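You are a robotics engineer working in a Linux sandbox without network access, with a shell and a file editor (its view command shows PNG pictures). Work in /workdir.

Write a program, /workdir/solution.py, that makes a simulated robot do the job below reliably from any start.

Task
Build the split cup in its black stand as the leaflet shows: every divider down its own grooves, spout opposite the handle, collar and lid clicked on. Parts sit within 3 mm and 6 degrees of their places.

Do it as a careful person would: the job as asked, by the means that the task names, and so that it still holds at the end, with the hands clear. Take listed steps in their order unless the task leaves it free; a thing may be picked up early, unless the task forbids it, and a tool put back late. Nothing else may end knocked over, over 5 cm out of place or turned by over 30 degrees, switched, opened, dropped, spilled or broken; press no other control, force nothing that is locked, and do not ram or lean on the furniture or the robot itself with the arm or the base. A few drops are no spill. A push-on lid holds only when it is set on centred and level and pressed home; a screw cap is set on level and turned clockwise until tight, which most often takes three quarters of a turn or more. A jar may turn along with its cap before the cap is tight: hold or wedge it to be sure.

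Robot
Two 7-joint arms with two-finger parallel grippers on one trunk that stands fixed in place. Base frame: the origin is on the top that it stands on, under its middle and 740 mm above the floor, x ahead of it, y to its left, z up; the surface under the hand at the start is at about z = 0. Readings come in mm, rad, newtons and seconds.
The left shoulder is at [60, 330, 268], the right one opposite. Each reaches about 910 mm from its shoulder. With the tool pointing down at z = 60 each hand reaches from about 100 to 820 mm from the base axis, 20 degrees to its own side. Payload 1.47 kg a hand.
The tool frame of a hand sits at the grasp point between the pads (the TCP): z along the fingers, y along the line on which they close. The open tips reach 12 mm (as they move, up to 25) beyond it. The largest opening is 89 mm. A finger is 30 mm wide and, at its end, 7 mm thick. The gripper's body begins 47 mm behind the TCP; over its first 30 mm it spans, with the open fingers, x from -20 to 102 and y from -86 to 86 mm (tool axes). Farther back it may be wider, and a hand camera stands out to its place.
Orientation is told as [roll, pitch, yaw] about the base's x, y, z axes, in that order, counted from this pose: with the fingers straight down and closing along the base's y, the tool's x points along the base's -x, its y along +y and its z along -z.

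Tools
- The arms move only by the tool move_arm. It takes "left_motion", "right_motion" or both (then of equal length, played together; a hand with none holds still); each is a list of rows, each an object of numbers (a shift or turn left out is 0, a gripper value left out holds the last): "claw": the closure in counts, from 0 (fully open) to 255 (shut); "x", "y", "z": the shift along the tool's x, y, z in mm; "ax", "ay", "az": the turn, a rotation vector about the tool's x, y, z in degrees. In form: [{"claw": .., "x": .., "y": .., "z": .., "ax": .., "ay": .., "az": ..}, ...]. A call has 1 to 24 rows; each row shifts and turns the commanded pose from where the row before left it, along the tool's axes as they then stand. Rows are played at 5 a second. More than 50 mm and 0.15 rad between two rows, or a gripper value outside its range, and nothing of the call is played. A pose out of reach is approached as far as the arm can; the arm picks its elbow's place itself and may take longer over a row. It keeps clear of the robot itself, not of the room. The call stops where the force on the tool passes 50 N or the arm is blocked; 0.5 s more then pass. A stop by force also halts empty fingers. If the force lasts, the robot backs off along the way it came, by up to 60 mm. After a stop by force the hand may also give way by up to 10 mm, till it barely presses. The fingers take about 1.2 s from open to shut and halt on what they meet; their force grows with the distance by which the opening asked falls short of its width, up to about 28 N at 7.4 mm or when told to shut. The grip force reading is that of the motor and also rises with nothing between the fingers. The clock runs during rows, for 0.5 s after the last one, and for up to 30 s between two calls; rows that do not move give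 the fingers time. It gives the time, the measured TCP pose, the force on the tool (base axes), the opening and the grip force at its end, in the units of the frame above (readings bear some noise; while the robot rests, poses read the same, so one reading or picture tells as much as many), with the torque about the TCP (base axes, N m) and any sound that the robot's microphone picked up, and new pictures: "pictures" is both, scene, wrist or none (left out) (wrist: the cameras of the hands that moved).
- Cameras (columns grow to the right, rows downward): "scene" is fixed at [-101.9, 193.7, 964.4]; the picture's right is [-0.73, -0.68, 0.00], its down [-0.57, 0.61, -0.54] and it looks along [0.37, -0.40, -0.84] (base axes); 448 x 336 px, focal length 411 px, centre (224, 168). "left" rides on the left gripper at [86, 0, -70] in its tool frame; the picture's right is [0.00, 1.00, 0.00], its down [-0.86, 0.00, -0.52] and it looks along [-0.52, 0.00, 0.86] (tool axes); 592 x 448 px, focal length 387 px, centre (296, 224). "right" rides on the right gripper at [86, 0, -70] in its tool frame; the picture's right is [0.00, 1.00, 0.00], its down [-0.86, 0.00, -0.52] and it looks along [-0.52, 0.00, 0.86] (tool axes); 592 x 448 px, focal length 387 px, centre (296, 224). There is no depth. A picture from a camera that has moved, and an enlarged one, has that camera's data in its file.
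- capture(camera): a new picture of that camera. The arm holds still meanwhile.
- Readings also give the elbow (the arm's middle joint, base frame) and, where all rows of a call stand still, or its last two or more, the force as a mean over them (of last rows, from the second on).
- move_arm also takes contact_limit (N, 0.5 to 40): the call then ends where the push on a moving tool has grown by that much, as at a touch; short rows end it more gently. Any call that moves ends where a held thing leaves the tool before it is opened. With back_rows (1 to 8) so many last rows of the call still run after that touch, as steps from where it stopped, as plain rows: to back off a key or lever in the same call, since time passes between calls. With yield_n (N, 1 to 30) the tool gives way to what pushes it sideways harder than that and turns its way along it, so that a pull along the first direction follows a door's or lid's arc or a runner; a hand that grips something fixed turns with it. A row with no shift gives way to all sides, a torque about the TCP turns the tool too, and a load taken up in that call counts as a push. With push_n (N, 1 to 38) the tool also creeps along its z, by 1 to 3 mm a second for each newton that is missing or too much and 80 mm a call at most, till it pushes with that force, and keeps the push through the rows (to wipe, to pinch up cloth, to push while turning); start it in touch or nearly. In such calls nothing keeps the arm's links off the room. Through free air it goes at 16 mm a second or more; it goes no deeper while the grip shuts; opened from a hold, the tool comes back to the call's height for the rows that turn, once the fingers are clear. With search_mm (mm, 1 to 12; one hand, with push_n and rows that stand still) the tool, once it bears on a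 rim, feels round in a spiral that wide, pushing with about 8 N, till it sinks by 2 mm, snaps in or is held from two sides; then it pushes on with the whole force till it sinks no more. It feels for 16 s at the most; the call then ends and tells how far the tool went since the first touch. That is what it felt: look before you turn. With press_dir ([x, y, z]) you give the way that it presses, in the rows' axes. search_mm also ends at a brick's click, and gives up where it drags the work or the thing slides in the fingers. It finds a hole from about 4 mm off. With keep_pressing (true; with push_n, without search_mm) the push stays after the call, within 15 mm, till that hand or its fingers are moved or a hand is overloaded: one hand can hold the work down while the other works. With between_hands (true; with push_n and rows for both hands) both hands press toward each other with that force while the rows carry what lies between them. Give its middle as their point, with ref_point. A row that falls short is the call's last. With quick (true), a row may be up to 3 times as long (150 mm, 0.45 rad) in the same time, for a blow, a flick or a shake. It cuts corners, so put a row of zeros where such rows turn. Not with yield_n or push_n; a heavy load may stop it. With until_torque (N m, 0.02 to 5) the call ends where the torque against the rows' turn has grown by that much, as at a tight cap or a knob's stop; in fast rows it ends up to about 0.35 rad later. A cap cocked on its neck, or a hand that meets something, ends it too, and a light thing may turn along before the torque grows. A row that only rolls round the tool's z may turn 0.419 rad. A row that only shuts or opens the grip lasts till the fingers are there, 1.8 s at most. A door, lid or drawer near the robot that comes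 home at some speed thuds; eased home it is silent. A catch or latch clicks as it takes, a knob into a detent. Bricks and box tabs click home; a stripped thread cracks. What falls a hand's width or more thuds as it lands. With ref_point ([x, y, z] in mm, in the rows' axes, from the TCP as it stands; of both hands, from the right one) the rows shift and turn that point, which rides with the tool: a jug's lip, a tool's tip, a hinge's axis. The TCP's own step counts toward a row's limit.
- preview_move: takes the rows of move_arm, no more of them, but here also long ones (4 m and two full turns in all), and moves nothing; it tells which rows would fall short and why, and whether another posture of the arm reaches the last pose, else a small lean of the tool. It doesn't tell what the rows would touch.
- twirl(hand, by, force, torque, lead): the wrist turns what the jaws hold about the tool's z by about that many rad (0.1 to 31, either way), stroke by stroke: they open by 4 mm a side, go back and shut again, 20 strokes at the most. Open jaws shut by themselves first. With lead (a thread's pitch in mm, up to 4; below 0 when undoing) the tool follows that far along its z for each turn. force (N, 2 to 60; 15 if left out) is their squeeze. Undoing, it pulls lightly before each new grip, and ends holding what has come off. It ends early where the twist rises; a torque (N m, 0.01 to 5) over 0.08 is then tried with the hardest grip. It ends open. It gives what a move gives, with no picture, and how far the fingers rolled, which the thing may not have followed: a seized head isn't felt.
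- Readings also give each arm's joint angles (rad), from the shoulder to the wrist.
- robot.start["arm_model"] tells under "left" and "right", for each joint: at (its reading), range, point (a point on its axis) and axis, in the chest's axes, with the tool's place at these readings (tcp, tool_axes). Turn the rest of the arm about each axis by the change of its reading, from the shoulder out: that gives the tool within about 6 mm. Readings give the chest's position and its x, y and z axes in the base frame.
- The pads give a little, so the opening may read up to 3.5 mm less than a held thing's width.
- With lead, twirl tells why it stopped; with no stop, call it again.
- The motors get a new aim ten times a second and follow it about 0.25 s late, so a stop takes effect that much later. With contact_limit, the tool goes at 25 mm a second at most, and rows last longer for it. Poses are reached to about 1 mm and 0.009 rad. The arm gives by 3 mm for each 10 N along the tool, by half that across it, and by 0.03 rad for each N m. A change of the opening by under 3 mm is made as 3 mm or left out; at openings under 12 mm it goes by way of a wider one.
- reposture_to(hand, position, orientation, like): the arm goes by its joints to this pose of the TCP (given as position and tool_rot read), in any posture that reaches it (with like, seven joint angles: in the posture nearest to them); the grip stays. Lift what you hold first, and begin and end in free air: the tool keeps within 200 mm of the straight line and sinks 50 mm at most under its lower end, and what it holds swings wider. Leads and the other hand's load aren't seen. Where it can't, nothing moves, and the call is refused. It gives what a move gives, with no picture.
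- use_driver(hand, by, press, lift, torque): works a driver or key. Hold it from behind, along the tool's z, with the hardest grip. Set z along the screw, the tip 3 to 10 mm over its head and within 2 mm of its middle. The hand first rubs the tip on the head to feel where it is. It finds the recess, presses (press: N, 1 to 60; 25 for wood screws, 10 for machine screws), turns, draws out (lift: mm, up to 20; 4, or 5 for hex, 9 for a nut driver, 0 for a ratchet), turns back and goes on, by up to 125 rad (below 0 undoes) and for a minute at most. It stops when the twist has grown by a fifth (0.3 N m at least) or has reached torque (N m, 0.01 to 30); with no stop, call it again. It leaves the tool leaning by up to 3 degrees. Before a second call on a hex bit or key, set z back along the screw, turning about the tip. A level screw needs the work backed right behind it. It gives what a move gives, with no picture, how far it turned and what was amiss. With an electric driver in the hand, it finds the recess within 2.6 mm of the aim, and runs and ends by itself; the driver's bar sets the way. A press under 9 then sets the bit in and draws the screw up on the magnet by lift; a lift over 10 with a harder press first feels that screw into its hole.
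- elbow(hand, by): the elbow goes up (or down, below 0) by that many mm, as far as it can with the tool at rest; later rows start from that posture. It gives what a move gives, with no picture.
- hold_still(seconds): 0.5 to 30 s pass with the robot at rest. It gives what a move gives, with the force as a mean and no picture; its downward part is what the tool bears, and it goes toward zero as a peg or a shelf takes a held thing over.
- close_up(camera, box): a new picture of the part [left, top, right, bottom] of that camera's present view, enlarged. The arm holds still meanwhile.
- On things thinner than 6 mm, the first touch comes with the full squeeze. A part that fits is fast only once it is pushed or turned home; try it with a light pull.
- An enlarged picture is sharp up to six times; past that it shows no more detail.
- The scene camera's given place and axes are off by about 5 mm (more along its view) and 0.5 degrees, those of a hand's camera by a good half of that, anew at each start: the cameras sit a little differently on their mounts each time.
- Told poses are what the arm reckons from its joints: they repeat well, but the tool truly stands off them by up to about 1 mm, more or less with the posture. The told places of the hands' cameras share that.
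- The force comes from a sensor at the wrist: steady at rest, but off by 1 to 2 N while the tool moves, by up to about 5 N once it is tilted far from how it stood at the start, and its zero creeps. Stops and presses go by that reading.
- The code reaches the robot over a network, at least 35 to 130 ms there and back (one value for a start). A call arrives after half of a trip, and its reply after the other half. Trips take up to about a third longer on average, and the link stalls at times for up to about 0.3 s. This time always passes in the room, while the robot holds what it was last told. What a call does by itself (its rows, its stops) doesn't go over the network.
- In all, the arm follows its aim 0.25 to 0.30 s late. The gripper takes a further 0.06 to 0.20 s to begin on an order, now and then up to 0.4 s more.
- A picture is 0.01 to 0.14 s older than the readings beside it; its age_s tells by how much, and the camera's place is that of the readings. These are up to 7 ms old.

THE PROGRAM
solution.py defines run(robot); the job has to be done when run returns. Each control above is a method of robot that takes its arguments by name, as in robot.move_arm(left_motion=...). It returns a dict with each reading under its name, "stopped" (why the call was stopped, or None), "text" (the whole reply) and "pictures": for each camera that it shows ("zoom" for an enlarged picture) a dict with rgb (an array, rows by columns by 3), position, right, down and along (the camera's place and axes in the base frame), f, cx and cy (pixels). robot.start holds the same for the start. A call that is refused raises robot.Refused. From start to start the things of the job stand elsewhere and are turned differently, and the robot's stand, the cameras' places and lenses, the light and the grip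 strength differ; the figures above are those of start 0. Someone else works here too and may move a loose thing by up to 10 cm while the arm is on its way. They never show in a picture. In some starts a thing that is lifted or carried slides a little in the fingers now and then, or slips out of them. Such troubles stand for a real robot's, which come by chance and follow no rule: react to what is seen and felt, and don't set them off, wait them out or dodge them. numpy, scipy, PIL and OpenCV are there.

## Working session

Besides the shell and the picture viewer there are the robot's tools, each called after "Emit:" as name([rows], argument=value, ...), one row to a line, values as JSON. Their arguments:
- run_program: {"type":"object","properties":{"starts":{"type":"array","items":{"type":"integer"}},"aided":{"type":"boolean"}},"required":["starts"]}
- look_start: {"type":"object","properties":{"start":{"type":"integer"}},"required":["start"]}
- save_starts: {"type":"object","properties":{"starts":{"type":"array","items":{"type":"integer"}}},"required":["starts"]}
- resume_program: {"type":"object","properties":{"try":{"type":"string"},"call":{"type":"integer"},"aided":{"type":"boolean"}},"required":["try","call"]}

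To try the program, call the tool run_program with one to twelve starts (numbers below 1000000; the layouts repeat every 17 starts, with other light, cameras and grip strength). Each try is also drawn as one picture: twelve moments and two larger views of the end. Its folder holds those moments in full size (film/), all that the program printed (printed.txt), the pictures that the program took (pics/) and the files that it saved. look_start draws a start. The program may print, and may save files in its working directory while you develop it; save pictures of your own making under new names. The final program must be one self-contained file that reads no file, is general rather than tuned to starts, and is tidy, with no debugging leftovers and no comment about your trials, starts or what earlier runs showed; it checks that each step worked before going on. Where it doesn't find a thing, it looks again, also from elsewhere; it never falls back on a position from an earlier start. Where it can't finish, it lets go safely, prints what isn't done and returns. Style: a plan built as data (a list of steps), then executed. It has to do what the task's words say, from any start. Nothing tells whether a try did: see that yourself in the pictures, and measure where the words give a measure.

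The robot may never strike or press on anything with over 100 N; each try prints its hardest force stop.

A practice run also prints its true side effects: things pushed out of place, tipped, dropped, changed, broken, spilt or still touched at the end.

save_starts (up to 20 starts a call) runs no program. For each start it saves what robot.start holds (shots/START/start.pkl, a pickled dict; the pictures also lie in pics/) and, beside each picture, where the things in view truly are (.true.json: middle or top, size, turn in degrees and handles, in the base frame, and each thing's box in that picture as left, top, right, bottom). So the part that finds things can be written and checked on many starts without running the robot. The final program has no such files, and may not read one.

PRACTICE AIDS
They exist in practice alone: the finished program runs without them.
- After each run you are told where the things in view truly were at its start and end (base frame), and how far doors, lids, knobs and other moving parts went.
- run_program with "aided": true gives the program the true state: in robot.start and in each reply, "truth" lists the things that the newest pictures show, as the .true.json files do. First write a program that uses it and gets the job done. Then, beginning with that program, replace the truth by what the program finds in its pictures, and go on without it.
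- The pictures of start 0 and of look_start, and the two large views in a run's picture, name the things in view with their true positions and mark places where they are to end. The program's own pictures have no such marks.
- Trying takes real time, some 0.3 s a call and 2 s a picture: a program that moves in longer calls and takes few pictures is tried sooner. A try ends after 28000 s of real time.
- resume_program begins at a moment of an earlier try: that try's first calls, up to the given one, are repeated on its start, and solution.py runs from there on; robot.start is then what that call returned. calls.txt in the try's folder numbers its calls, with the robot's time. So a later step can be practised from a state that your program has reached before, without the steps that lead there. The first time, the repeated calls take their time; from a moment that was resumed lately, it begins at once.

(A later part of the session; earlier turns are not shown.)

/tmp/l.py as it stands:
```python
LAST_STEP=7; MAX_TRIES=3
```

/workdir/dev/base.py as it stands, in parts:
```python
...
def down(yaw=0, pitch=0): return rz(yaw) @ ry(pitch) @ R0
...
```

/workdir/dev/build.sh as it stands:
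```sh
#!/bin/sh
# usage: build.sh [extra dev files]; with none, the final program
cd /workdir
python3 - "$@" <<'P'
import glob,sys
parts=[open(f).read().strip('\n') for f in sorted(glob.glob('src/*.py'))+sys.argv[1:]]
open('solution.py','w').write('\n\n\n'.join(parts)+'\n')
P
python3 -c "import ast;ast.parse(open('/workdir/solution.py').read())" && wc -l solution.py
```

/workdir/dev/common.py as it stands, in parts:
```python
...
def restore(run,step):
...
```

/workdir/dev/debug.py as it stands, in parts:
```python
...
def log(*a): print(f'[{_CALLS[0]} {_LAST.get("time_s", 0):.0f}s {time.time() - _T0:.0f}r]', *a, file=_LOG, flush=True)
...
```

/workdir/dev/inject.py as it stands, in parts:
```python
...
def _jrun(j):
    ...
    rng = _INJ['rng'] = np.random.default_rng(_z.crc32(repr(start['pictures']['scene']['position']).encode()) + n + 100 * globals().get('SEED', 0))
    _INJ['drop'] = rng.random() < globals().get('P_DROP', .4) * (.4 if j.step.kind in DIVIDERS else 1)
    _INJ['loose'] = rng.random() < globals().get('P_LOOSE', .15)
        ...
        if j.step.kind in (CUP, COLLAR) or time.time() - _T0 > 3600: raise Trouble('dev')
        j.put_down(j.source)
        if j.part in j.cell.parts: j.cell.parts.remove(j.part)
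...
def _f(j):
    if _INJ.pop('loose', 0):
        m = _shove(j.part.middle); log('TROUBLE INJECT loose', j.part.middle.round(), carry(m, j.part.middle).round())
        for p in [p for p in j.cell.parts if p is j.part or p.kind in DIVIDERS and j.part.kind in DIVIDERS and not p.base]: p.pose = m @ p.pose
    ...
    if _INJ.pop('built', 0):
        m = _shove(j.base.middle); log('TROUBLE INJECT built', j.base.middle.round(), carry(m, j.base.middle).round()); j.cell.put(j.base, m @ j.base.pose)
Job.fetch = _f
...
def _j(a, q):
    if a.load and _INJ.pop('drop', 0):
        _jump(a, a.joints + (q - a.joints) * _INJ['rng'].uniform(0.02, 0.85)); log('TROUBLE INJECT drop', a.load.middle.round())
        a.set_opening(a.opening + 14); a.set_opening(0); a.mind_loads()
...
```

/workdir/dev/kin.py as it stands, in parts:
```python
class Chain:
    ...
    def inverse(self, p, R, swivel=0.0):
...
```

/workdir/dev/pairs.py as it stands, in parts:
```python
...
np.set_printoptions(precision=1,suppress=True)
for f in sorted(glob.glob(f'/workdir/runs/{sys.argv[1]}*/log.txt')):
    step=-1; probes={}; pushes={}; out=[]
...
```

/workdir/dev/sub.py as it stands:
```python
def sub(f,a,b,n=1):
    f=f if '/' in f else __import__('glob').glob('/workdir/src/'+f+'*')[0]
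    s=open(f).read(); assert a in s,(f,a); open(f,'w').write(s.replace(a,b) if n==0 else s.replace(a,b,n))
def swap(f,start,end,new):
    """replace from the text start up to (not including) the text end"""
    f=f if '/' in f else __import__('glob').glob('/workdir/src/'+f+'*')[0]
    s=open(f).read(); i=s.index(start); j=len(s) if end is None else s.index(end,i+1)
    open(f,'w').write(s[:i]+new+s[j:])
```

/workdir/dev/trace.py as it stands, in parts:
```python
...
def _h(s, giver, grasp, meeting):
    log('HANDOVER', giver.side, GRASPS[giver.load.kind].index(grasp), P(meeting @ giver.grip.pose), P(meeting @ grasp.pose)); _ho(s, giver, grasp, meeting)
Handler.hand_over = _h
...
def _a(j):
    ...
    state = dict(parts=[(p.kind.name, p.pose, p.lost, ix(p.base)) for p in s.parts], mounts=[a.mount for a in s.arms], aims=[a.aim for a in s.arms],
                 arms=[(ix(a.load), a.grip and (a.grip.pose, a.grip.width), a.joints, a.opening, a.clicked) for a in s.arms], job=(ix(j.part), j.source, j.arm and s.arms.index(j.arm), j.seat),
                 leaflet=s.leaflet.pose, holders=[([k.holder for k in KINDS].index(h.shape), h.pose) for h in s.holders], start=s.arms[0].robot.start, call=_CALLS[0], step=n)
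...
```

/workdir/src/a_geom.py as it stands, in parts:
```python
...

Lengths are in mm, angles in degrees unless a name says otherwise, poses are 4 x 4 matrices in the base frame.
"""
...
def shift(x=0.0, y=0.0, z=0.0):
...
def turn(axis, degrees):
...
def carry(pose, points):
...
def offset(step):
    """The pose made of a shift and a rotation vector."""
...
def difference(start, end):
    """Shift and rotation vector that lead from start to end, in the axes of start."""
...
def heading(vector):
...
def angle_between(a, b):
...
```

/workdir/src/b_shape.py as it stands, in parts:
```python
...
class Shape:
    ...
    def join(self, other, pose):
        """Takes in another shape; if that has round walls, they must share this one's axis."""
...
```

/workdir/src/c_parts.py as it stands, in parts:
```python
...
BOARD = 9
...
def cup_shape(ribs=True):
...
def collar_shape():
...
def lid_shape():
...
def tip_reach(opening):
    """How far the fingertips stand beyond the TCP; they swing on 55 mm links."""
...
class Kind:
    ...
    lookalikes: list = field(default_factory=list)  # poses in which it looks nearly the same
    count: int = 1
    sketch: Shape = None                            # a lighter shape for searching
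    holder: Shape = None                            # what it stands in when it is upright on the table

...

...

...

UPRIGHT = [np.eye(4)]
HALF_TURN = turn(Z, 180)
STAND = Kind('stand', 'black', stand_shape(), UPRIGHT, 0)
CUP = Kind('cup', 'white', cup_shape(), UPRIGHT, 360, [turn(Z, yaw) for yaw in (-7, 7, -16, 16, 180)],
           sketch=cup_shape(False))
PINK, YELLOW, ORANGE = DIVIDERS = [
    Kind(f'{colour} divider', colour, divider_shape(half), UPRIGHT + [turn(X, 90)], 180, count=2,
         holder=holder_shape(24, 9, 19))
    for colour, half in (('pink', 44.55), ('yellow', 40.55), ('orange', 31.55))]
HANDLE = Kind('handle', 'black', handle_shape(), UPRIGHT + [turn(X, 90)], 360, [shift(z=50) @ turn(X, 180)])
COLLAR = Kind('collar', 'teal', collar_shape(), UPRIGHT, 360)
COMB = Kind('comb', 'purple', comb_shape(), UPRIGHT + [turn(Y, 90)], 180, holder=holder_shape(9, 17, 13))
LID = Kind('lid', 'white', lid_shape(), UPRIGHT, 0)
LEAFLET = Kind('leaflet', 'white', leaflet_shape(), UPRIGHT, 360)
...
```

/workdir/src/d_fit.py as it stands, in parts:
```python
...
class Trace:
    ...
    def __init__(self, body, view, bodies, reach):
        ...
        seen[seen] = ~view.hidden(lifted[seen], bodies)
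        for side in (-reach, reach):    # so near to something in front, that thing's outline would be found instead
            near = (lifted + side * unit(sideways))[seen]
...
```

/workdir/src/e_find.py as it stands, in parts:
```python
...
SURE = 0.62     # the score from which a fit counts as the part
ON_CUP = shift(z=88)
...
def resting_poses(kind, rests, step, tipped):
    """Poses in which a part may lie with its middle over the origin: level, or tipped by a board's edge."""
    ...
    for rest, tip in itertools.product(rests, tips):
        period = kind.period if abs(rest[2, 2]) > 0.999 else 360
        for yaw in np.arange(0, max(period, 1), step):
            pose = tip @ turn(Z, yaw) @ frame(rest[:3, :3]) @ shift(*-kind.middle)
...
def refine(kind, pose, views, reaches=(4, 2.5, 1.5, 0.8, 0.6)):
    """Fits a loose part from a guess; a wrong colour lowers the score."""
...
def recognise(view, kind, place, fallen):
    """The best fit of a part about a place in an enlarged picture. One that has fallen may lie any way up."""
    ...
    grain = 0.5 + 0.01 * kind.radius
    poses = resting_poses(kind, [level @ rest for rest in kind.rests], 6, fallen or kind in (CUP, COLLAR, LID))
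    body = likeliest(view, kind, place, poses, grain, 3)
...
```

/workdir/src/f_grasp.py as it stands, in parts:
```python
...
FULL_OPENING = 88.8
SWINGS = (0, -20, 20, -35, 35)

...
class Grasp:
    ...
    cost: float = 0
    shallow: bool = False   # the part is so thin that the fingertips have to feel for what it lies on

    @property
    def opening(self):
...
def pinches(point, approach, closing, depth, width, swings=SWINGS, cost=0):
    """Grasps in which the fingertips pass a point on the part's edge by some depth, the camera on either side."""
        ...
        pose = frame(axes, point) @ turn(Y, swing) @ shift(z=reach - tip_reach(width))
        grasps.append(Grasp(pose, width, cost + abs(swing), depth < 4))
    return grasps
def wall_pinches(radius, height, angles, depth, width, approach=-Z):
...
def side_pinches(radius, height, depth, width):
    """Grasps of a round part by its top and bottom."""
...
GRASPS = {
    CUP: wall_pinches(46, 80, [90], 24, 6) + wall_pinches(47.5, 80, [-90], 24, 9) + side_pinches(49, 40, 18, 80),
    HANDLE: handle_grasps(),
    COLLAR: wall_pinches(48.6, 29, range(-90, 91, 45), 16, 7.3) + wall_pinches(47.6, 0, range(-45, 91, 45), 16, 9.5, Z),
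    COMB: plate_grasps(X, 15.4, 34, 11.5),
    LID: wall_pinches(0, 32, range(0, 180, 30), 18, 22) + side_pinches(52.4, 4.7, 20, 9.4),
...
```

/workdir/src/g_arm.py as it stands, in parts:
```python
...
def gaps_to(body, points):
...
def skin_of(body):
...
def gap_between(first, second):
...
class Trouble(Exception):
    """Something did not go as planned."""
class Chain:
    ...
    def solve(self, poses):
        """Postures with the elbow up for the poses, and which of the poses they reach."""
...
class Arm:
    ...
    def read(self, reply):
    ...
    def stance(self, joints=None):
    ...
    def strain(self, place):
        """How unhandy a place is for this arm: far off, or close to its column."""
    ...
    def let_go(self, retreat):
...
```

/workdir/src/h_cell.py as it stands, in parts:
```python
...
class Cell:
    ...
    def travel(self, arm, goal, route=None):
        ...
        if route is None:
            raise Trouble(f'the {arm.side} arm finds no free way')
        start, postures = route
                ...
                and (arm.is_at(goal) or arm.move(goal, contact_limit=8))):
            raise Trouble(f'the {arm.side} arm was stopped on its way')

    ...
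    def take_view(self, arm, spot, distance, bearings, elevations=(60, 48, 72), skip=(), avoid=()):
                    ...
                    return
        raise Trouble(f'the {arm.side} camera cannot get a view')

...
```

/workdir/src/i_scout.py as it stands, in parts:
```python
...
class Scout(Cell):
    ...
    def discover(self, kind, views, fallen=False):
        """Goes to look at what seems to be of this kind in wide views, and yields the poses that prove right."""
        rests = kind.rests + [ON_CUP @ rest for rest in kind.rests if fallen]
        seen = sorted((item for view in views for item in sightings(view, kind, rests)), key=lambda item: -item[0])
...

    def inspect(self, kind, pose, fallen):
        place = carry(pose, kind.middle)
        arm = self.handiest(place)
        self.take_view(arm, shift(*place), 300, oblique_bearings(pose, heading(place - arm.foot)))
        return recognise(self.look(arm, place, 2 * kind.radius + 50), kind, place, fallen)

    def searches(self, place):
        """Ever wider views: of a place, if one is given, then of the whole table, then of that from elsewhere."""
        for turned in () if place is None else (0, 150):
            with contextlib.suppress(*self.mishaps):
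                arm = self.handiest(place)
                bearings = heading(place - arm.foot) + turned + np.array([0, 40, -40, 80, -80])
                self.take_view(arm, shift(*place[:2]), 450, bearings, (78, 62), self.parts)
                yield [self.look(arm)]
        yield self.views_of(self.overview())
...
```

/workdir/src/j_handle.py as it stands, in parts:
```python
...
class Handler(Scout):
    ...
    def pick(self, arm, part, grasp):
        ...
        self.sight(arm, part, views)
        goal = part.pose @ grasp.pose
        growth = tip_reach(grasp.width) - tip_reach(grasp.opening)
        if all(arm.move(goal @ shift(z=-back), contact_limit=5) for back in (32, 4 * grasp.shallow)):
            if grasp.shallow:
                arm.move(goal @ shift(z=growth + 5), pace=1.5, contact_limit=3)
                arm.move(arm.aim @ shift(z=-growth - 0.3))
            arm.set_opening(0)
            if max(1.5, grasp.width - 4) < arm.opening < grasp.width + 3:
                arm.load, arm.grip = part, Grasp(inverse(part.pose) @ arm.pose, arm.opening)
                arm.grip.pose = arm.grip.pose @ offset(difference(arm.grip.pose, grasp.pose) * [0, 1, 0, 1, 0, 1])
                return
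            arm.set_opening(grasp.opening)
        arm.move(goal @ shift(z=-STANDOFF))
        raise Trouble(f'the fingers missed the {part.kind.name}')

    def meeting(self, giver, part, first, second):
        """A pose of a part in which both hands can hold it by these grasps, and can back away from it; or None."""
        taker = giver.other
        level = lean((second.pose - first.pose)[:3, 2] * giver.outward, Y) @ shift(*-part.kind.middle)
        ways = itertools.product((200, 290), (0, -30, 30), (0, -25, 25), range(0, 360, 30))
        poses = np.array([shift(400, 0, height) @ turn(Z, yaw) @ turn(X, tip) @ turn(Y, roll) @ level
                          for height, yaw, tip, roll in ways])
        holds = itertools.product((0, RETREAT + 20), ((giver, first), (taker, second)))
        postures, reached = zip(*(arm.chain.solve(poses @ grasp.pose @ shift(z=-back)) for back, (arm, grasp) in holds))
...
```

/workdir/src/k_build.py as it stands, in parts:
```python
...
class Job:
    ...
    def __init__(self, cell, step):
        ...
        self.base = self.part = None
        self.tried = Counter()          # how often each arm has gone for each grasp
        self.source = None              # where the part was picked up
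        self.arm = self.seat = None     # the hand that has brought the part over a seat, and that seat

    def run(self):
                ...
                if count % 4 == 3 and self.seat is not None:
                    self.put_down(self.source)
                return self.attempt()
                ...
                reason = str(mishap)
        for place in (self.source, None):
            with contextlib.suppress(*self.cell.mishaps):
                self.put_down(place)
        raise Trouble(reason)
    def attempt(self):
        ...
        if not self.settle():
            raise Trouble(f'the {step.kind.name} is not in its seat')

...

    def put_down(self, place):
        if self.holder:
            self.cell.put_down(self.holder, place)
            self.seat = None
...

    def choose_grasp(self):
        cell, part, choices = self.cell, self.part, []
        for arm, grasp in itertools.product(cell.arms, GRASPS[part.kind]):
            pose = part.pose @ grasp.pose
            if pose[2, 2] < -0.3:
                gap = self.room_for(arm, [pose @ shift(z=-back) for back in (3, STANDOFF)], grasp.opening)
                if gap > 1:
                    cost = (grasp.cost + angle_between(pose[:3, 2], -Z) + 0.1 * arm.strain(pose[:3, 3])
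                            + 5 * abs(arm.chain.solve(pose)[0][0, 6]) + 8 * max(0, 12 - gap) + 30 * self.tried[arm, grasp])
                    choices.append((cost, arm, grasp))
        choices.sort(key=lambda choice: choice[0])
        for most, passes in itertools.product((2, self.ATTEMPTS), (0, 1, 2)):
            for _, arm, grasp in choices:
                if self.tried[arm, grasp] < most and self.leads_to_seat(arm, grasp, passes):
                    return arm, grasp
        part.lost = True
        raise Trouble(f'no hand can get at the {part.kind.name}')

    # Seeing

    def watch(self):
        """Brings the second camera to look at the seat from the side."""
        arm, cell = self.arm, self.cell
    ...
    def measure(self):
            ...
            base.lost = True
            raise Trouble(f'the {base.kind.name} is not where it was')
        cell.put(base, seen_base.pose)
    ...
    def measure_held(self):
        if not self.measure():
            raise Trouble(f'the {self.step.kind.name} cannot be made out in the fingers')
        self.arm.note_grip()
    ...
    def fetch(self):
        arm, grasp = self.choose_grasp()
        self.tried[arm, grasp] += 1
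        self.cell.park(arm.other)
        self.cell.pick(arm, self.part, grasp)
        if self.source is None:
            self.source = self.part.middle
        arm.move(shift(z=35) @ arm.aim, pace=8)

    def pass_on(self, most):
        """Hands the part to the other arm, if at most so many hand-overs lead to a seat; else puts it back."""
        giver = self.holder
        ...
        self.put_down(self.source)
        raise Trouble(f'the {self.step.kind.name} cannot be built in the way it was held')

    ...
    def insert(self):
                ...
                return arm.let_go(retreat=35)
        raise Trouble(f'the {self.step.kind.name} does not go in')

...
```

```bash
cd /workdir && python3 - <<'E'
exec(open('dev/sub.py').read())
# pick
swap('j_','        goal = part.pose @ grasp.pose\n        growth','    def meeting','''        goal = part.pose @ grasp.pose
        if self.reach_for(arm, goal, grasp):
            arm.set_opening(0)
            if max(1.5, grasp.width - 4) < arm.opening < grasp.width + 3:
                arm.load, arm.grip = part, Grasp(inverse(part.pose) @ arm.pose, arm.opening)
                arm.grip.pose = arm.grip.pose @ offset(difference(arm.grip.pose, grasp.pose) * [0, 1, 0, 1, 0, 1])
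                return
            arm.set_opening(grasp.opening)
        arm.move(goal @ shift(z=-STANDOFF))
        raise Trouble(f'the fingers missed the {part.kind.name}')

    @staticmethod
    def reach_for(arm, goal, grasp):
        """Brings the open fingers around a part; tells whether they got deep enough. They grow longer as they shut."""
        growth = tip_reach(grasp.width) - tip_reach(grasp.opening)
        free = all(arm.move(goal @ shift(z=-back), contact_limit=5) for back in (32, 12 * grasp.shallow))
        if free and grasp.shallow:
            free = arm.move(goal @ shift(z=growth + 5), pace=1.5, contact_limit=3)
        if not free:
            arm.move(arm.aim @ shift(z=min(0, (1.5 if grasp.shallow else -0.5) - growth)))
        return difference(arm.aim, goal)[2] < (4 if grasp.shallow else 8)

''')
swap('j_','    def put_down(',None,'''    def free_spot(self, arm):
        """A handy place on the table with room around it."""
        spots = np.array(list(itertools.product(range(200, 451, 25), range(-600, 601, 25), [BOARD])))
        things = [self.leaflet, *self.holders, *(part for part in self.parts if part is not arm.load)]
        room = np.min([gaps_to(thing, spots) for thing in things], axis=0, initial=140)
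        return spots[np.argmax(room - 0.1 * np.array([arm.strain(spot) for spot in spots]))]

    def put_down(self, arm, elsewhere=True):
        """Lowers what a hand holds, over a free spot or where it is, until it touches, and lets go."""
        part = arm.load
        if elsewhere:
            self.park(arm.other)
            self.travel(arm, shift(*(self.free_spot(arm) - part.middle)[:2], 45 - arm.stance().lowest) @ arm.aim)
        arm.move(shift(z=-3 - arm.stance().lowest) @ arm.aim, pace=2, contact_limit=3)
        arm.let_go(retreat=STANDOFF)
        part.lost = True
''')
# grasps
sub('f_',"SWINGS = (0, -20, 20, -35, 35)","SWINGS = (0, -20, 20, -35, 35, -52, 52)")
sub('f_',"what it lies on\n","what it lies on\n    site: tuple = ()        # the place on the part; several grasps share it\n")
sub('f_',"cost + abs(swing), depth < 4))","cost + abs(swing) + 60 * (abs(swing) > 45), depth < 4, tuple(point)))")
sub('f_',"    CUP: wall_pinches(46, 80, [90], 24, 6) + wall_pinches(47.5, 80, [-90], 24, 9) + side_pinches(49, 40, 18, 80),",
 "    CUP: (wall_pinches(46, 80, [90], 24, 6) + wall_pinches(47.5, 80, [-90], 24, 9) + side_pinches(49, 40, 18, 80)\n          + pinches((66.5, 0, 0), Z, Y, 38, 21, SWINGS[:1], 60)),")
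# job
sub('k_',"        self.source = None              # where the part was picked up\n","")
sub('k_',"how often each arm has gone for each grasp","how often each arm has gone for each grasp, and any for each site")
sub('k_','''        for place in (self.source, None):
            with contextlib.suppress(*self.cell.mishaps):
                self.put_down(place)''','''        for elsewhere in (True, False):
            with contextlib.suppress(*self.cell.mishaps):
                self.put_down(elsewhere)''')
sub('k_','self.put_down(self.source)','self.put_down()',0)
sub('k_','''    def put_down(self, place):
        if self.holder:
            self.cell.put_down(self.holder, place)''','''    def put_down(self, elsewhere=True):
        if self.holder:
            self.cell.put_down(self.holder, elsewhere)''')
sub('k_','''        self.tried[arm, grasp] += 1
''','''        self.tried.update([(arm, grasp), grasp.site])
''')
sub('k_','''        if self.source is None:
            self.source = self.part.middle
''','''        self.tried[grasp.site] = 0
''')
sub('k_',"else puts it back.","else puts it down.")
swap('k_','    def choose_grasp(','    # Seeing','''    def choose_grasp(self):
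        """The handiest arm and grasp; best one that leads to a seat, else one to take the part to a better place."""
        cell, part, choices = self.cell, self.part, []
        for arm, grasp in itertools.product(cell.arms, GRASPS[part.kind]):
            pose = part.pose @ grasp.pose
            if pose[2, 2] < -0.3:
                gap = self.room_for(arm, [pose @ shift(z=-back) for back in (3, STANDOFF)], grasp.opening)
                if gap > 1:
                    effort = 0.1 * arm.strain(pose[:3, 3]) + 5 * abs(arm.chain.solve(pose)[0][0, 6])
                    doubt = 8 * max(0, 12 - gap) + 30 * self.tried[arm, grasp] + 25 * self.tried[grasp.site]
                    choices.append((grasp.cost + angle_between(pose[:3, 2], -Z) + effort + doubt, arm, grasp))
        if not choices:
            part.lost = True
            raise Trouble(f'no hand can get at the {part.kind.name}')
        choices.sort(key=lambda choice: choice[0])
        for most, passes in itertools.product((3, self.ATTEMPTS), (0, 1, 2)):
            for _, arm, grasp in choices:
                if self.tried[grasp.site] < most and self.leads_to_seat(arm, grasp, passes):
                    return arm, grasp
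        return choices[0][1:]

''')
# search
sub('c_',"    count: int = 1\n","    falls: list = field(default_factory=list)       # further turns in which it may lie after a fall\n    count: int = 1\n")
sub('c_',"HALF_TURN = turn(Z, 180)\n","HALF_TURN, ON_SIDE, UPSIDE_DOWN = turn(Z, 180), turn(X, 90), turn(X, 180)\n")
sub('c_',"           sketch=cup_shape(False))","           falls=[ON_SIDE, UPSIDE_DOWN], sketch=cup_shape(False))")
sub('c_',"UPRIGHT + [turn(X, 90)], 180","UPRIGHT + [ON_SIDE], 180")
sub('c_',"UPRIGHT + [turn(X, 90)], 360, [shift(z=50) @ turn(X, 180)])","UPRIGHT + [ON_SIDE], 360, [shift(z=50) @ UPSIDE_DOWN],\n              falls=[turn(Y, 90)])")
sub('c_',"collar_shape(), UPRIGHT, 360)","collar_shape(), UPRIGHT, 360, falls=[ON_SIDE, UPSIDE_DOWN])")
sub('c_',"lid_shape(), UPRIGHT, 0)","lid_shape(), UPRIGHT, 0, falls=[turn(X, 152), UPSIDE_DOWN])")
sub('i_',"rests = kind.rests + [ON_CUP @ rest for rest in kind.rests if fallen]","rests = kind.rests + (kind.falls + [ON_CUP @ rest for rest in kind.rests] if fallen else [])")
sub('e_','''        period = kind.period if abs(rest[2, 2]) > 0.999 else 360
        for yaw in np.arange(0, max(period, 1), step):''','''        upright = abs(rest[2, 2]) > 0.999
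        for yaw in range(0, max(kind.period, 1), step) if upright else range(0, 360, min(step, 15)):''')
sub('e_',"    poses = resting_poses(kind, [level @ rest for rest in kind.rests], 6, fallen or kind in (CUP, COLLAR, LID))",
 "    rests = [level @ rest for rest in kind.rests + (kind.falls if fallen else [])]\n    poses = resting_poses(kind, rests, 6, fallen or kind in (CUP, COLLAR, LID))")
swap('i_','    def inspect(','    def searches','''    def inspect(self, kind, pose, fallen):
        """The best fit about a pose, seen from close by. A doubtful one has to stand a look from another side."""
        place, span = carry(pose, kind.middle), 2 * kind.radius + 50
        arm = self.handiest(place)
        self.take_view(arm, shift(*place), 300, oblique_bearings(pose, heading(place - arm.foot)))
        view = self.look(arm, place, span)
        body = recognise(view, kind, place, fallen)
        if SURE < body.score < 0.78:
            self.take_view(arm, shift(*place), 300, heading(view.eye - place) + np.array([50, -50, 90, -90]))
            body = refine(kind, body.pose, [view, self.look(arm, place, span, slack=VIEW_SLACK)], (6, 4, 2, 1, 0.6))
            body.score = min(body.score, *body.scores)
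        return body

''')
sub('/workdir/dev/inject.py','j.put_down(j.source)','j.put_down()')
sub('/workdir/dev/trace.py','j.source','None')
E
cat dev/state.py; cat > dev/falls.py <<'E'
"""offline: how often is a fallen part at a random place graspable"""
exec(open('/workdir/dev/common.py').read())
rng=np.random.default_rng(int(sys.argv[1]))
for step,rests in ((0,[ON_SIDE@turn(Z,a) for a in (0,60,140,200)]),(0,[UPSIDE_DOWN]),(1,[ON_SIDE]),(3,[ON_SIDE]),(5,[ON_SIDE]),(7,[ON_SIDE,turn(X,-90)]),(7,[UPSIDE_DOWN,turn(Y,90),turn(Y,-90)]),(8,[UPSIDE_DOWN]),(8,[ON_SIDE]),(9,[turn(Y,90)]),(10,[turn(X,152)]),(10,[UPSIDE_DOWN]))[int(sys.argv[2])::2]:
    res=[]; t=time.time()
    for n in range(10):
        j=restore('021_start'+rng.choice(['106','112','117']),step); c=j.cell; p=j.part
        rest=rests[n%len(rests)]
        while 1:
            pose=shift(rng.uniform(180,560),rng.uniform(-600,100) if step in (0,7,8,9,10) else rng.uniform(-300,300))@turn(Z,rng.uniform(0,360))@rest@shift(*-p.kind.middle)
            p.pose=pose; p.pose=shift(z=-skin_of(p)[:,2].min())@pose
            if all(gap_between(p,o)>1 for o in [c.leaflet,*c.holders,*c.parts] if o is not p): break
        try:
            a,g=j.choose_grasp(); res.append(next((str(k) for k in range(3) if j.leads_to_seat(a,g,k)),'R'))
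        except Trouble: res.append('-')
    print(step,p.kind.name,rests[0][2,:3].round(1),''.join(res),round((time.time()-t)/10,1),flush=True)
E
(timeout 550 python3 dev/falls.py 0 0 > /tmp/o1 2>&1 & timeout 550 python3 dev/falls.py 0 1 > /tmp/o2 2>&1; wait); cat /tmp/o1 /tmp/o2
```

```text
def apply_state(s, st):
    K = {k.name: k for k in KINDS}
    s.parts = [Part(K[n], pose, None, lost) for n, pose, lost, b in st['parts']]
    at = lambda i: None if i is None else s.parts[i]
    for p, row in zip(s.parts, st['parts']): p.base = at(row[3])
    for a, m, aim, (load, grip, q, w, c) in zip(s.arms, st['mounts'], st['aims'], st['arms']):
        a.mount, a.aim, a.pose, a.load, a.grip, a.joints, a.opening, a.clicked = m, aim, aim, at(load), grip and Grasp(*grip), q, w, c
    s.holders = [Body(KINDS[k].holder, p) for k, p in st['holders']]; s.leaflet = Body(easel_shape(), st['leaflet'])
def apply_job(j, st):
    part, j.source, arm, j.seat = st['job']
    j.part, j.arm = None if part is None else j.cell.parts[part], None if arm is None else j.cell.arms[arm]
0 cup [0. 1. 0.] 1011111110 2.9
1 orange divider [0. 1. 0.] 111111---1 3.3
5 yellow divider [0. 1. 0.] 1111-11111 1.6
7 handle [ 0.  0. -1.] 1111111111 1.6
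8 collar [0. 1. 0.] 0000000000 0.6
10 lid [ 0.   0.5 -0.9] 111-1--111 1.9
0 cup [ 0.  0. -1.] 111-111--- 0.4
3 pink divider [0. 1. 0.] 111111-1-1 1.2
7 handle [0. 1. 0.] 1011100110 2.3
8 collar [ 0.  0. -1.] 1111111111 2.2
9 comb [-1.  0.  0.] 111112111- 1.6
10 lid [ 0.  0. -1.] ---------- 0.1
```

```bash
cd /workdir && sed -i 's/(.4 if j.step.kind in DIVIDERS else 1)/(.75 if j.step.kind in DIVIDERS else 1)/' dev/inject.py && echo "P_DROP=.75; P_LOOSE=0; P_BUILT=0; MAX_TRIES=7" > /tmp/l.py && dev/build.sh dev/debug.py dev/trace.py dev/inject.py /tmp/l.py && cat > dev/tr2.py <<'E'
"""usage: tr2.py RUNPREFIX -> troubles per step in short codes"""
import sys,glob,re
C={'INJECT drop':'D','INJECT loose':'L','INJECT built':'B','slipped':'slip','missed':'miss','not where':'gone','otherwise':'other','no hand':'nohand','GAVE UP':'GAVEUP','made out':'unseen','not go in':'nogo','not in its seat':'unseated','no free way':'noway','stopped on':'stopped','get a view':'noview','be found':'notfound','way it was held':'regrip'}
for f in sorted(glob.glob(f'/workdir/runs/{sys.argv[1]}*/log.txt')):
    out={}; s=-1
    for l in open(f):
        if '= STEP' in l: s=int(l.split()[5])
        if 'TROUBLE' in l: out.setdefault(s,[]).append(next((v for k,v in C.items() if k in l),l[l.index('TROUBLE')+8:][:70]))
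        if 'HANDOVER' in l: out.setdefault(s,[]).append('H')
        if 'DRAG' in l: out.setdefault(s,[]).append('drag')
    print('##',f.split('/')[-2],l[:22].strip(),' | '.join(f's{k} '+' '.join(v).replace('D slip','D') for k,v in out.items()))
E
```

```text
1969 solution.py
```

Emit:
run_program(starts=[127,134,140,142,146,149], aided=true)

```text
start 127: the program ran to its end; ended at 225 s after 107 calls; force stops 0; side effects: none; picture: runs/023_start127/film.png
truly, at the start (base frame, mm): cup stand middle [373.0, -177.0, 11.0], turned -41.0 degrees; split cup middle [375.0, -395.0, 49.0], turned -135.0 degrees; cup divider middle [427.0, 156.0, 47.0], turned -93.0 degrees; cup divider middle [241.0, 38.0, 47.0], turned -93.0 degrees; cup divider middle [248.0, 166.0, 47.0], turned -93.0 degrees; cup divider middle [420.0, 28.0, 47.0], turned -93.0 degrees; cup divider middle [330.0, 33.0, 47.0], turned -93.0 degrees; cup divider middle [338.0, 161.0, 47.0], turned -93.0 degrees; spout comb middle [248.0, -430.0, 26.0], turned 0.0 degrees; spout collar middle [294.0, -616.0, 24.0], turned 16.0 degrees; cup lid middle [595.0, -520.0, 16.0], turned -111.0 degrees; parts board middle [358.0, -520.0, 11.0], turned -90.0 degrees; split cup leaflet middle [618.0, -168.0, 133.0], turned -87.0 degrees; parts board middle [333.0, 97.0, 14.0], turned -93.0 degrees
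truly, at the end (base frame, mm): cup stand middle [373.0, -177.0, 11.0], turned -41.0 degrees; split cup middle [286.0, -283.0, 40.0], turned -145.0 degrees; cup divider middle [427.0, 156.0, 47.0], turned -93.0 degrees; cup divider middle [241.0, 38.0, 47.0], turned -93.0 degrees; cup divider middle [248.0, 166.0, 47.0], turned -93.0 degrees; cup divider middle [420.0, 28.0, 47.0], turned -93.0 degrees; cup divider middle [330.0, 33.0, 47.0], turned -93.0 degrees; cup divider middle [338.0, 161.0, 47.0], turned -93.0 degrees; cup handle middle [180.0, -411.0, 25.0], turned -96.0 degrees; spout comb middle [248.0, -430.0, 26.0], turned 0.0 degrees; spout collar middle [294.0, -616.0, 24.0], turned 16.0 degrees; cup lid middle [595.0, -520.0, 16.0], turned -111.0 degrees; parts board middle [358.0, -520.0, 11.0], turned -90.0 degrees
gave up 0
Not built in, because dev: cup, orange divider, yellow divider, pink divider, pink divider, yellow divider, orange divider, handle, collar, comb, lid

start 134: the program ran to its end; ended at 1151 s after 722 calls; force stops 0; side effects: none; picture: runs/023_start134/film.png
truly, at the start (base frame, mm): cup stand middle [357.0, -208.0, 11.0], turned -25.0 degrees; split cup middle [376.0, -456.0, 49.0], turned -50.0 degrees; cup divider middle [431.0, 161.0, 47.0], turned -90.0 degrees; cup divider middle [252.0, 32.0, 47.0], turned -90.0 degrees; cup divider middle [251.0, 160.0, 47.0], turned -90.0 degrees; cup divider middle [432.0, 33.0, 47.0], turned -90.0 degrees; cup divider middle [342.0, 32.0, 47.0], turned -90.0 degrees; cup divider middle [341.0, 160.0, 47.0], turned -90.0 degrees; cup handle middle [324.0, -335.0, 25.0], turned 34.0 degrees; spout comb middle [221.0, -446.0, 26.0], turned 5.0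 degrees; spout collar middle [231.0, -549.0, 24.0], turned 101.0 degrees; cup lid middle [430.0, -622.0, 25.0], turned 61.0 degrees; parts board middle [340.0, 96.0, 14.0], turned -90.0 degrees; split cup leaflet middle [618.0, -216.0, 133.0], turned -92.0 degrees; parts board middle [338.0, -527.0, 11.0], turned -85.0 degrees
truly, at the end (base frame, mm): cup stand middle [357.0, -208.0, 11.0], turned -25.0 degrees; split cup middle [362.0, -210.0, 52.0], turned -1.0 degrees; cup divider middle [358.0, -214.0, 54.0], turned -1.0 degrees; cup divider middle [358.0, -202.0, 54.0], turned 179.0 degrees; cup divider middle [359.0, -190.0, 54.0], turned -1.0 degrees; cup divider middle [358.0, -227.0, 54.0], turned -1.0 degrees; cup divider middle [358.0, -239.0, 54.0], turned -1.0 degrees; cup divider middle [359.0, -177.0, 54.0], turned 179.0 degrees; cup handle middle [488.0, -220.0, 7.0], turned 96.0 degrees; spout comb middle [285.0, -206.0, 112.0], turned -2.0 degrees; spout collar middle [340.0, -208.0, 100.0], turned -2.0 degrees; cup lid middle [358.0, -208.0, 124.0], turned 135.0 degrees; parts board middle [337.0, -530.0, 11.0], turned -85.0 degrees
gave up 7

start 140: the program ran to its end; ended at 1109 s after 723 calls; force stops 0; side effects: none; picture: runs/023_start140/film.png
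truly, at the start (base frame, mm): cup stand middle [364.0, -184.0, 11.0], turned 34.0 degrees; split cup middle [421.0, -472.0, 49.0], turned -86.0 degrees; cup divider middle [433.0, 156.0, 47.0], turned -94.0 degrees; cup divider middle [246.0, 39.0, 47.0], turned -94.0 degrees; cup divider middle [254.0, 167.0, 47.0], turned -94.0 degrees; cup divider middle [425.0, 28.0, 47.0], turned -94.0 degrees; cup divider middle [336.0, 33.0, 47.0], turned -94.0 degrees; cup divider middle [344.0, 161.0, 47.0], turned -94.0 degrees; cup handle middle [293.0, -342.0, 25.0], turned -154.0 degrees; spout comb middle [236.0, -428.0, 26.0], turned -8.0 degrees; spout collar middle [173.0, -611.0, 22.0], turned 131.0 degrees; cup lid middle [490.0, -636.0, 21.0], turned -22.0 degrees; split cup leaflet middle [617.0, -184.0, 133.0], turned -93.0 degrees; parts board middle [339.0, 97.0, 14.0], turned -94.0 degrees; parts board middle [333.0, -532.0, 11.0], turned -98.0 degrees
truly, at the end (base frame, mm): cup stand middle [364.0, -184.0, 11.0], turned 34.0 degrees; split cup middle [369.0, -185.0, 52.0], turned 0.0 degrees; cup divider middle [365.0, -177.0, 54.0], turned 0.0 degrees; cup divider middle [365.0, -190.0, 54.0], turned 0.0 degrees; cup divider middle [365.0, -202.0, 54.0], turned 0.0 degrees; cup divider middle [365.0, -165.0, 54.0], turned 0.0 degrees; cup divider middle [365.0, -152.0, 54.0], turned 180.0 degrees; cup divider middle [364.0, -215.0, 54.0], turned 180.0 degrees; cup handle middle [438.0, -184.0, 55.0], turned 0.0 degrees; spout comb middle [292.0, -183.0, 112.0], turned 180.0 degrees; spout collar middle [347.0, -183.0, 100.0], turned 0.0 degrees; cup lid middle [365.0, -184.0, 124.0], turned 32.0 degrees; parts board middle [333.0, -532.0, 11.0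], turned -98.0 degrees
truly, parts that move: second window handle turns from 0 (shut) to 90 (open) degrees: 0 at the start, 0 to 0 on the way, 0 at the end

start 142: the program ran to its end; ended at 1378 s after 862 calls; force stops 1, the hardest at 50 N; side effects: none; picture: runs/023_start142/film.png
truly, at the start (base frame, mm): cup stand middle [374.0, -246.0, 11.0], turned 7.0 degrees; split cup middle [372.0, -440.0, 49.0], turned -93.0 degrees; cup divider middle [423.0, 158.0, 47.0], turned -95.0 degrees; cup divider middle [232.0, 47.0, 47.0], turned -95.0 degrees; cup divider middle [244.0, 174.0, 47.0], turned -95.0 degrees; cup divider middle [412.0, 30.0, 47.0], turned -95.0 degrees; cup divider middle [322.0, 38.0, 47.0], turned -95.0 degrees; cup divider middle [334.0, 166.0, 47.0], turned -95.0 degrees; cup handle middle [333.0, -75.0, 25.0], turned -178.0 degrees; spout comb middle [209.0, -445.0, 26.0], turned 8.0 degrees; spout collar middle [276.0, -639.0, 24.0], turned -107.0 degrees; cup lid middle [494.0, -637.0, 23.0], turned 45.0 degrees; parts board middle [327.0, 102.0, 14.0], turned -95.0 degrees; split cup leaflet middle [622.0, -251.0, 133.0], turned -87.0 degrees; parts board middle [330.0, -518.0, 11.0], turned -82.0 degrees
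truly, at the end (base frame, mm): cup stand middle [374.0, -246.0, 11.0], turned 7.0 degrees; split cup middle [379.0, -247.0, 52.0], turned 0.0 degrees; cup divider middle [374.0, -252.0, 54.0], turned 180.0 degrees; cup divider middle [377.0, -449.0, 11.0], turned 95.0 degrees; cup divider middle [374.0, -264.0, 54.0], turned 0.0 degrees; cup divider middle [375.0, -227.0, 54.0], turned 180.0 degrees; cup divider middle [375.0, -215.0, 54.0], turned 180.0 degrees; cup divider middle [375.0, -277.0, 54.0], turned 180.0 degrees; cup handle middle [448.0, -246.0, 55.0], turned 0.0 degrees; spout comb middle [302.0, -246.0, 112.0], turned -180.0 degrees; spout collar middle [357.0, -246.0, 100.0], turned 0.0 degrees; cup lid middle [375.0, -246.0, 124.0], turned 75.0 degrees; parts board middle [330.0, -518.0, 11.0], turned -82.0 degrees
gave up 4

start 146: the program ran to its end; ended at 256 s after 137 calls; force stops 0; side effects: sc cup is still touched; picture: runs/023_start146/film.png
truly, at the start (base frame, mm): cup stand middle [372.0, -156.0, 11.0], turned 175.0 degrees; split cup middle [298.0, -418.0, 49.0], turned 90.0 degrees; cup divider middle [449.0, 164.0, 47.0], turned -90.0 degrees; cup divider middle [269.0, 36.0, 47.0], turned -90.0 degrees; cup divider middle [449.0, 36.0, 47.0], turned -90.0 degrees; cup divider middle [359.0, 36.0, 47.0], turned -90.0 degrees; cup divider middle [359.0, 164.0, 47.0], turned -90.0 degrees; cup handle middle [557.0, -545.0, 25.0], turned 8.0 degrees; spout comb middle [222.0, -430.0, 26.0], turned -6.0 degrees; spout collar middle [164.0, -616.0, 20.0], turned 53.0 degrees; cup lid middle [410.0, -702.0, 22.0], turned 129.0 degrees; parts board middle [358.0, 100.0, 14.0], turned -90.0 degrees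; parts board middle [321.0, -532.0, 11.0], turned -96.0 degrees; split cup leaflet middle [619.0, -225.0, 133.0], turned -90.0 degrees; second window handle middle [779.0, -543.0, 537.0], turned to 0.0 degrees (shut 0.0, open 90.0)
truly, at the end (base frame, mm): cup stand middle [372.0, -156.0, 11.0], turned 175.0 degrees; split cup middle [204.0, -719.0, 283.0], turned -70.0 degrees; cup divider middle [449.0, 164.0, 47.0], turned -90.0 degrees; cup divider middle [269.0, 36.0, 47.0], turned -90.0 degrees; cup divider middle [269.0, 164.0, 47.0], turned -90.0 degrees; cup divider middle [449.0, 36.0, 47.0], turned -90.0 degrees; cup divider middle [359.0, 36.0, 47.0], turned -90.0 degrees; cup divider middle [359.0, 164.0, 47.0], turned -90.0 degrees; cup handle middle [557.0, -545.0, 25.0], turned 8.0 degrees; spout comb middle [222.0, -430.0, 26.0], turned -6.0 degrees; spout collar middle [164.0, -616.0, 20.0], turned 53.0 degrees; cup lid middle [410.0, -702.0, 22.0], turned 129.0 degrees; parts board middle [321.0, -532.0, 11.0], turned -96.0 degrees
truly, parts that move: second window handle turns from 0 (shut) to 90 (open) degrees: 0 at the start, 0 to 0 on the way, 0 at the end
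gave up 0
Not built in, because dev: cup, orange divider, yellow divider, pink divider, pink divider, yellow divider, orange divider, handle, collar, comb, lid

start 149: the program ran to its end; ended at 1168 s after 703 calls; force stops 0; side effects: none; picture: runs/023_start149/film.png
truly, at the start (base frame, mm): cup stand middle [344.0, -161.0, 11.0], turned -38.0 degrees; split cup middle [392.0, -378.0, 46.0], turned -6.0 degrees; cup divider middle [434.0, 159.0, 47.0], turned -91.0 degrees; cup divider middle [252.0, 34.0, 47.0], turned -91.0 degrees; cup divider middle [254.0, 162.0, 47.0], turned -91.0 degrees; cup divider middle [432.0, 31.0, 47.0], turned -91.0 degrees; cup divider middle [342.0, 32.0, 47.0], turned -91.0 degrees; cup divider middle [344.0, 160.0, 47.0], turned -91.0 degrees; cup handle middle [291.0, -330.0, 25.0], turned 162.0 degrees; spout collar middle [225.0, -555.0, 24.0], turned -97.0 degrees; cup lid middle [383.0, -675.0, 23.0], turned -116.0 degrees; parts board middle [342.0, 96.0, 14.0], turned -91.0 degrees; parts board middle [325.0, -530.0, 11.0], turned -91.0 degrees; split cup leaflet middle [614.0, -253.0, 133.0], turned -86.0 degrees
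truly, at the end (base frame, mm): cup stand middle [344.0, -161.0, 11.0], turned -38.0 degrees; split cup middle [349.0, -163.0, 52.0], turned -1.0 degrees; cup divider middle [452.0, -91.0, 2.0], turned -175.0 degrees; cup divider middle [346.0, -155.0, 54.0], turned -1.0 degrees; cup divider middle [344.0, -180.0, 54.0], turned -1.0 degrees; cup divider middle [345.0, -142.0, 54.0], turned -1.0 degrees; cup divider middle [345.0, -130.0, 54.0], turned -1.0 degrees; cup divider middle [345.0, -192.0, 54.0], turned -1.0 degrees; cup handle middle [419.0, -163.0, 55.0], turned -1.0 degrees; spout comb middle [272.0, -159.0, 112.0], turned 179.0 degrees; spout collar middle [327.0, -161.0, 100.0], turned -1.0 degrees; cup lid middle [440.0, -315.0, 16.0], turned 149.0 degrees; parts board middle [325.0, -530.0, 11.0], turned -91.0 degrees
gave up 3
gave up 10
```

```bash
cd /workdir && python3 dev/tr2.py 023
```

```text
## 023_start127 [107 225s 296r] END s0 D nohand nohand nohand nohand nohand nohand other GAVEUP
## 023_start134 [722 1151s 1058r] END s2 D H | s4 D H | s5 D H | s6 D H | s7 D nohand nohand nohand nohand nohand nohand nohand GAVEUP | s8 D | s9 D miss miss H slip H | s10 D
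## 023_start140 [723 1109s 1031r] END s1 D H | s2 D H | s3 unseated | s6 D H | s7 D H gone H H | s8 D H | s10 D
## 023_start142 [862 1378s 1219r] END s0 D nohand | s1 D H | s3 D miss gone miss miss gone H | s4 gone D miss gone H Refused('it found no way there; nothing moved') <- pass_on hand_over t H Refused('it found no way there; nothing moved') <- pass_on hand_over t H Refused('it found no way there; nothing moved') <- pass_on hand_over t H Refused('it found no way there; nothing moved') <- pass_on hand_over t GAVEUP | s5 gone D H | s6 gone D H | s7 gone miss miss H D H
## 023_start146 [137 256s 294r] END s0 D H gone H gone H gone H gone H gone H gone H gone GAVEUP
## 023_start149 [703 1168s 1120r] END s0 D nohand other nohand | s1 D H | s3 D H slip nohand nohand nohand nohand nohand nohand GAVEUP | s4 D H | s7 D H | s8 D | s10 D nohand nohand nohand nohand nohand nohand nohand GAVEUP
```

```bash
cd /workdir
f() { grep "recognise\|truth\|GRASP\|sight" runs/$1/log.txt | awk -F'[][ ]' -v a=$2 -v b=$3 '$2>=a && $2<=b' | sed 's/ [0-9]*s [0-9]*r\]/]/; s/  */ /g; s/_[a-z_]*\.pkl//' | cut -c1-130 | head -$4; echo; }; f 023_start127 60 110 4; f 023_start149 60 110 9; f 023_start146 60 110 10; grep -h "truth" runs/023_start149/log.txt | tail -1; grep -B4 -A2 "passed\|50 N\|force on the tool [^c]" runs/023_start142/log.txt | sed 's/  */ /g' | cut -c1-200 | head -12
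```

```text
[65] truth (286, -283, 40, -145, 0)
[70] recognise cup [ 288. -281. 44.] -> [ 293.3 -281.5 84.5] yaw 179.3 z[-0. -0. -1.] score 0.94 100 d017
[71] truth (286, -283, 40, -145, 0)
[75] recognise cup [ 290. -286. 44.] -> [ 290.3 -280.1 83.4] yaw -122.6 z[-0. -0. -1.] score 0.95 106 d019

[65] truth (360, -301, 40, -14, 0)
[70] recognise cup [ 425. -426. 55.] -> [ 400. -437.9 69.9] yaw 115.4 z[ 0.97 -0.02 -0.23] score 0.76 130 d017
[74] recognise cup [ 359. -313. 55.] -> [ 356.3 -297.9 80. ] yaw -172.9 z[-0. 0. -1.] score 0.89 90 d018
[75] truth (360, -301, 40, -14, 0)
[79] recognise cup [ 353. -299. 44.] -> [ 357.8 -295.1 84.9] yaw -162.2 z[-0.01 -0. -1. ] score 0.96 107 d020
[79] GRASP cup right 196 width 21 cost 60 [ 294.5 -315.5 71.7] yaw 17.8 z[-0.01 -0. -1. ]
[81] sight cup [ 4.31 1.13 10.26 2.13 -2.11 14.73] [0.7] d021
[81] TROUBLE Trouble('the cup lies otherwise than it seemed') <- fetch pick sight
[82] truth (360, -301, 40, -14, 0)

[67] truth (374, -351, 50, 48, 90)
[72] recognise cup [ 380. -171. 44.] -> [ 384.7 -104.5 99.1] yaw 147.5 z[-0.02 -0.56 -0.83] score 0.69 25 d017
[76] recognise cup [ 371. -355. 55.] -> [ 402. -380.1 49.1] yaw -133.3 z[-0.73 0.68 0.03] score 0.85 113 d018
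[76] GRASP cup right 70 width 80 cost 0 [ 369.9 -357.5 95.8] yaw 46.7 z[ 0.06 0.1 -0.99]
[78] sight cup [-0.26 0.34 -0.28 1.5 1.2 -6.37] [0.95] d019
[81] sight cup [ 0.25 -0.14 0.37 -0.1 0.04 -1.07] [0.94 0.96] d020
[90] sight cup [ 0.1 -0.21 -0.1 0.14 -1.71 85.46] [0.24] d021
[90] TROUBLE Trouble('the cup is not where it was') <- pass_on hand_over pick sight
[91] truth (406, -1, 196, -11, 128)
[97] sight cup [ 0.06 0.14 -0.89 0.13 0.23 -64.41] [0.25] d022

[701 1163s 1118r]    truth (440, -315, 16, 149, 180)
[387 648s 606r] right move [ 239.9 -191.8 28.9] err [0.14 0.84 0.29] [ 0.05 -0.18 0.09] f [ 0.3 -0.1 0.7] w 86.8 {'contact_limit': 5}
[388 651s 607r] move_arm stopped: stopped in row 12 (right hand): the force on the tool changed by as much as {}
[388 651s 607r] right move [ 239.4 -191.9 8.5] err [ 0.24 0.86 -0.01] [-0.07 -0.18 0.09] f [0.7 0. 0.7] w 87.2 {'pace': 1.5, 'contact_limit': 3}
[389 652s 608r] right move [ 239.6 -191.9 15.8] err [0.4 1.06 0.08] [-0.07 -0.18 0.09] f [ 0.4 -0.1 0.2] w 86.8 
[390 653s 609r] move_arm stopped: stopped in row 1 (right hand): the force on the tool passed its limit at 50 {'stops so far': '1, the hardest at 50 N'}
[390 653s 609r] right opening 0 -> 56.8 f [1.4 0.1 9.5]
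[391 655s 611r] move_arm stopped: None {'stops so far': '1, the hardest at 50 N'}
[391 655s 611r] right opening 85 -> 85.6 f [ 0.7 -0.2 0.5]
[392 656s 611r] move_arm stopped: None {'stops so far': '1, the hardest at 50 N'}
[392 656s 611r] right move [ 240.6 -191.8 66.9] err [2.07 1.2 3.4 ] [-0.35 -0.18 0.15] f [ 0.7 -0.1 0.3] w 85.6 
[392 656s 611r] TROUBLE Trouble('the fingers missed the pink divider') <- fetch pick
[393 656s 612r] truth (374, -252, 54, 179, 0) (214, -160, 2, 95, 90)
```

```bash
cd /workdir && python3 dev/show.py 023_start146 20 21 22; grep -m1 "REFUSED" runs/023_start142/log.txt | sed 's/\([0-9]\.[0-9][0-9]\)[0-9]*/\1/g' | cut -c1-260;  grep -m1 -B6 "REFUSED" runs/023_start142/log.txt | sed 's/  */ /g' | cut -c1-170 | head -6
```

```text
[415 686s 636r] REFUSED reposture_to {'hand': 'right', 'position': [380.40, -30.16, 205.77], 'orientation': [-1.22, 0.00, -2.62], 'like': [0.19, 0.18, 0.03, 2.21, 1.12, 1.48 it found no way there; nothing moved
[412 683s 632r] right opening 0 -> 75.2 f [-2.3 -0.2 6.6]
[413 685s 633r] move_arm stopped: None {'stops so far': '1, the hardest at 50 N'}
[413 685s 633r] right move [ 211. -130.7 51.5] err [-0.13 0.08 -0.11] [-0.12 0.12 -0.03] f [0.7 0.1 0.1] w 75.2 {'pace': 8}
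[413 685s 634r] HANDOVER right 28 [380.4 -30.2 205.8] yaw 29.8 z[-0.47 0.82 -0.34] [406.9 23.1 245.7] yaw -150.0 z[ 0.18 -0.29 -0.94]
[414 686s 635r] move_arm stopped: None {'stops so far': '1, the hardest at 50 N'}
[414 686s 635r] right move [ 211. -130.7 135. ] err [-0.23 -0.22 0.02] [-0.12 0.12 0.03] f [ 0.5 -0.2 0. ] w 75.2 
```

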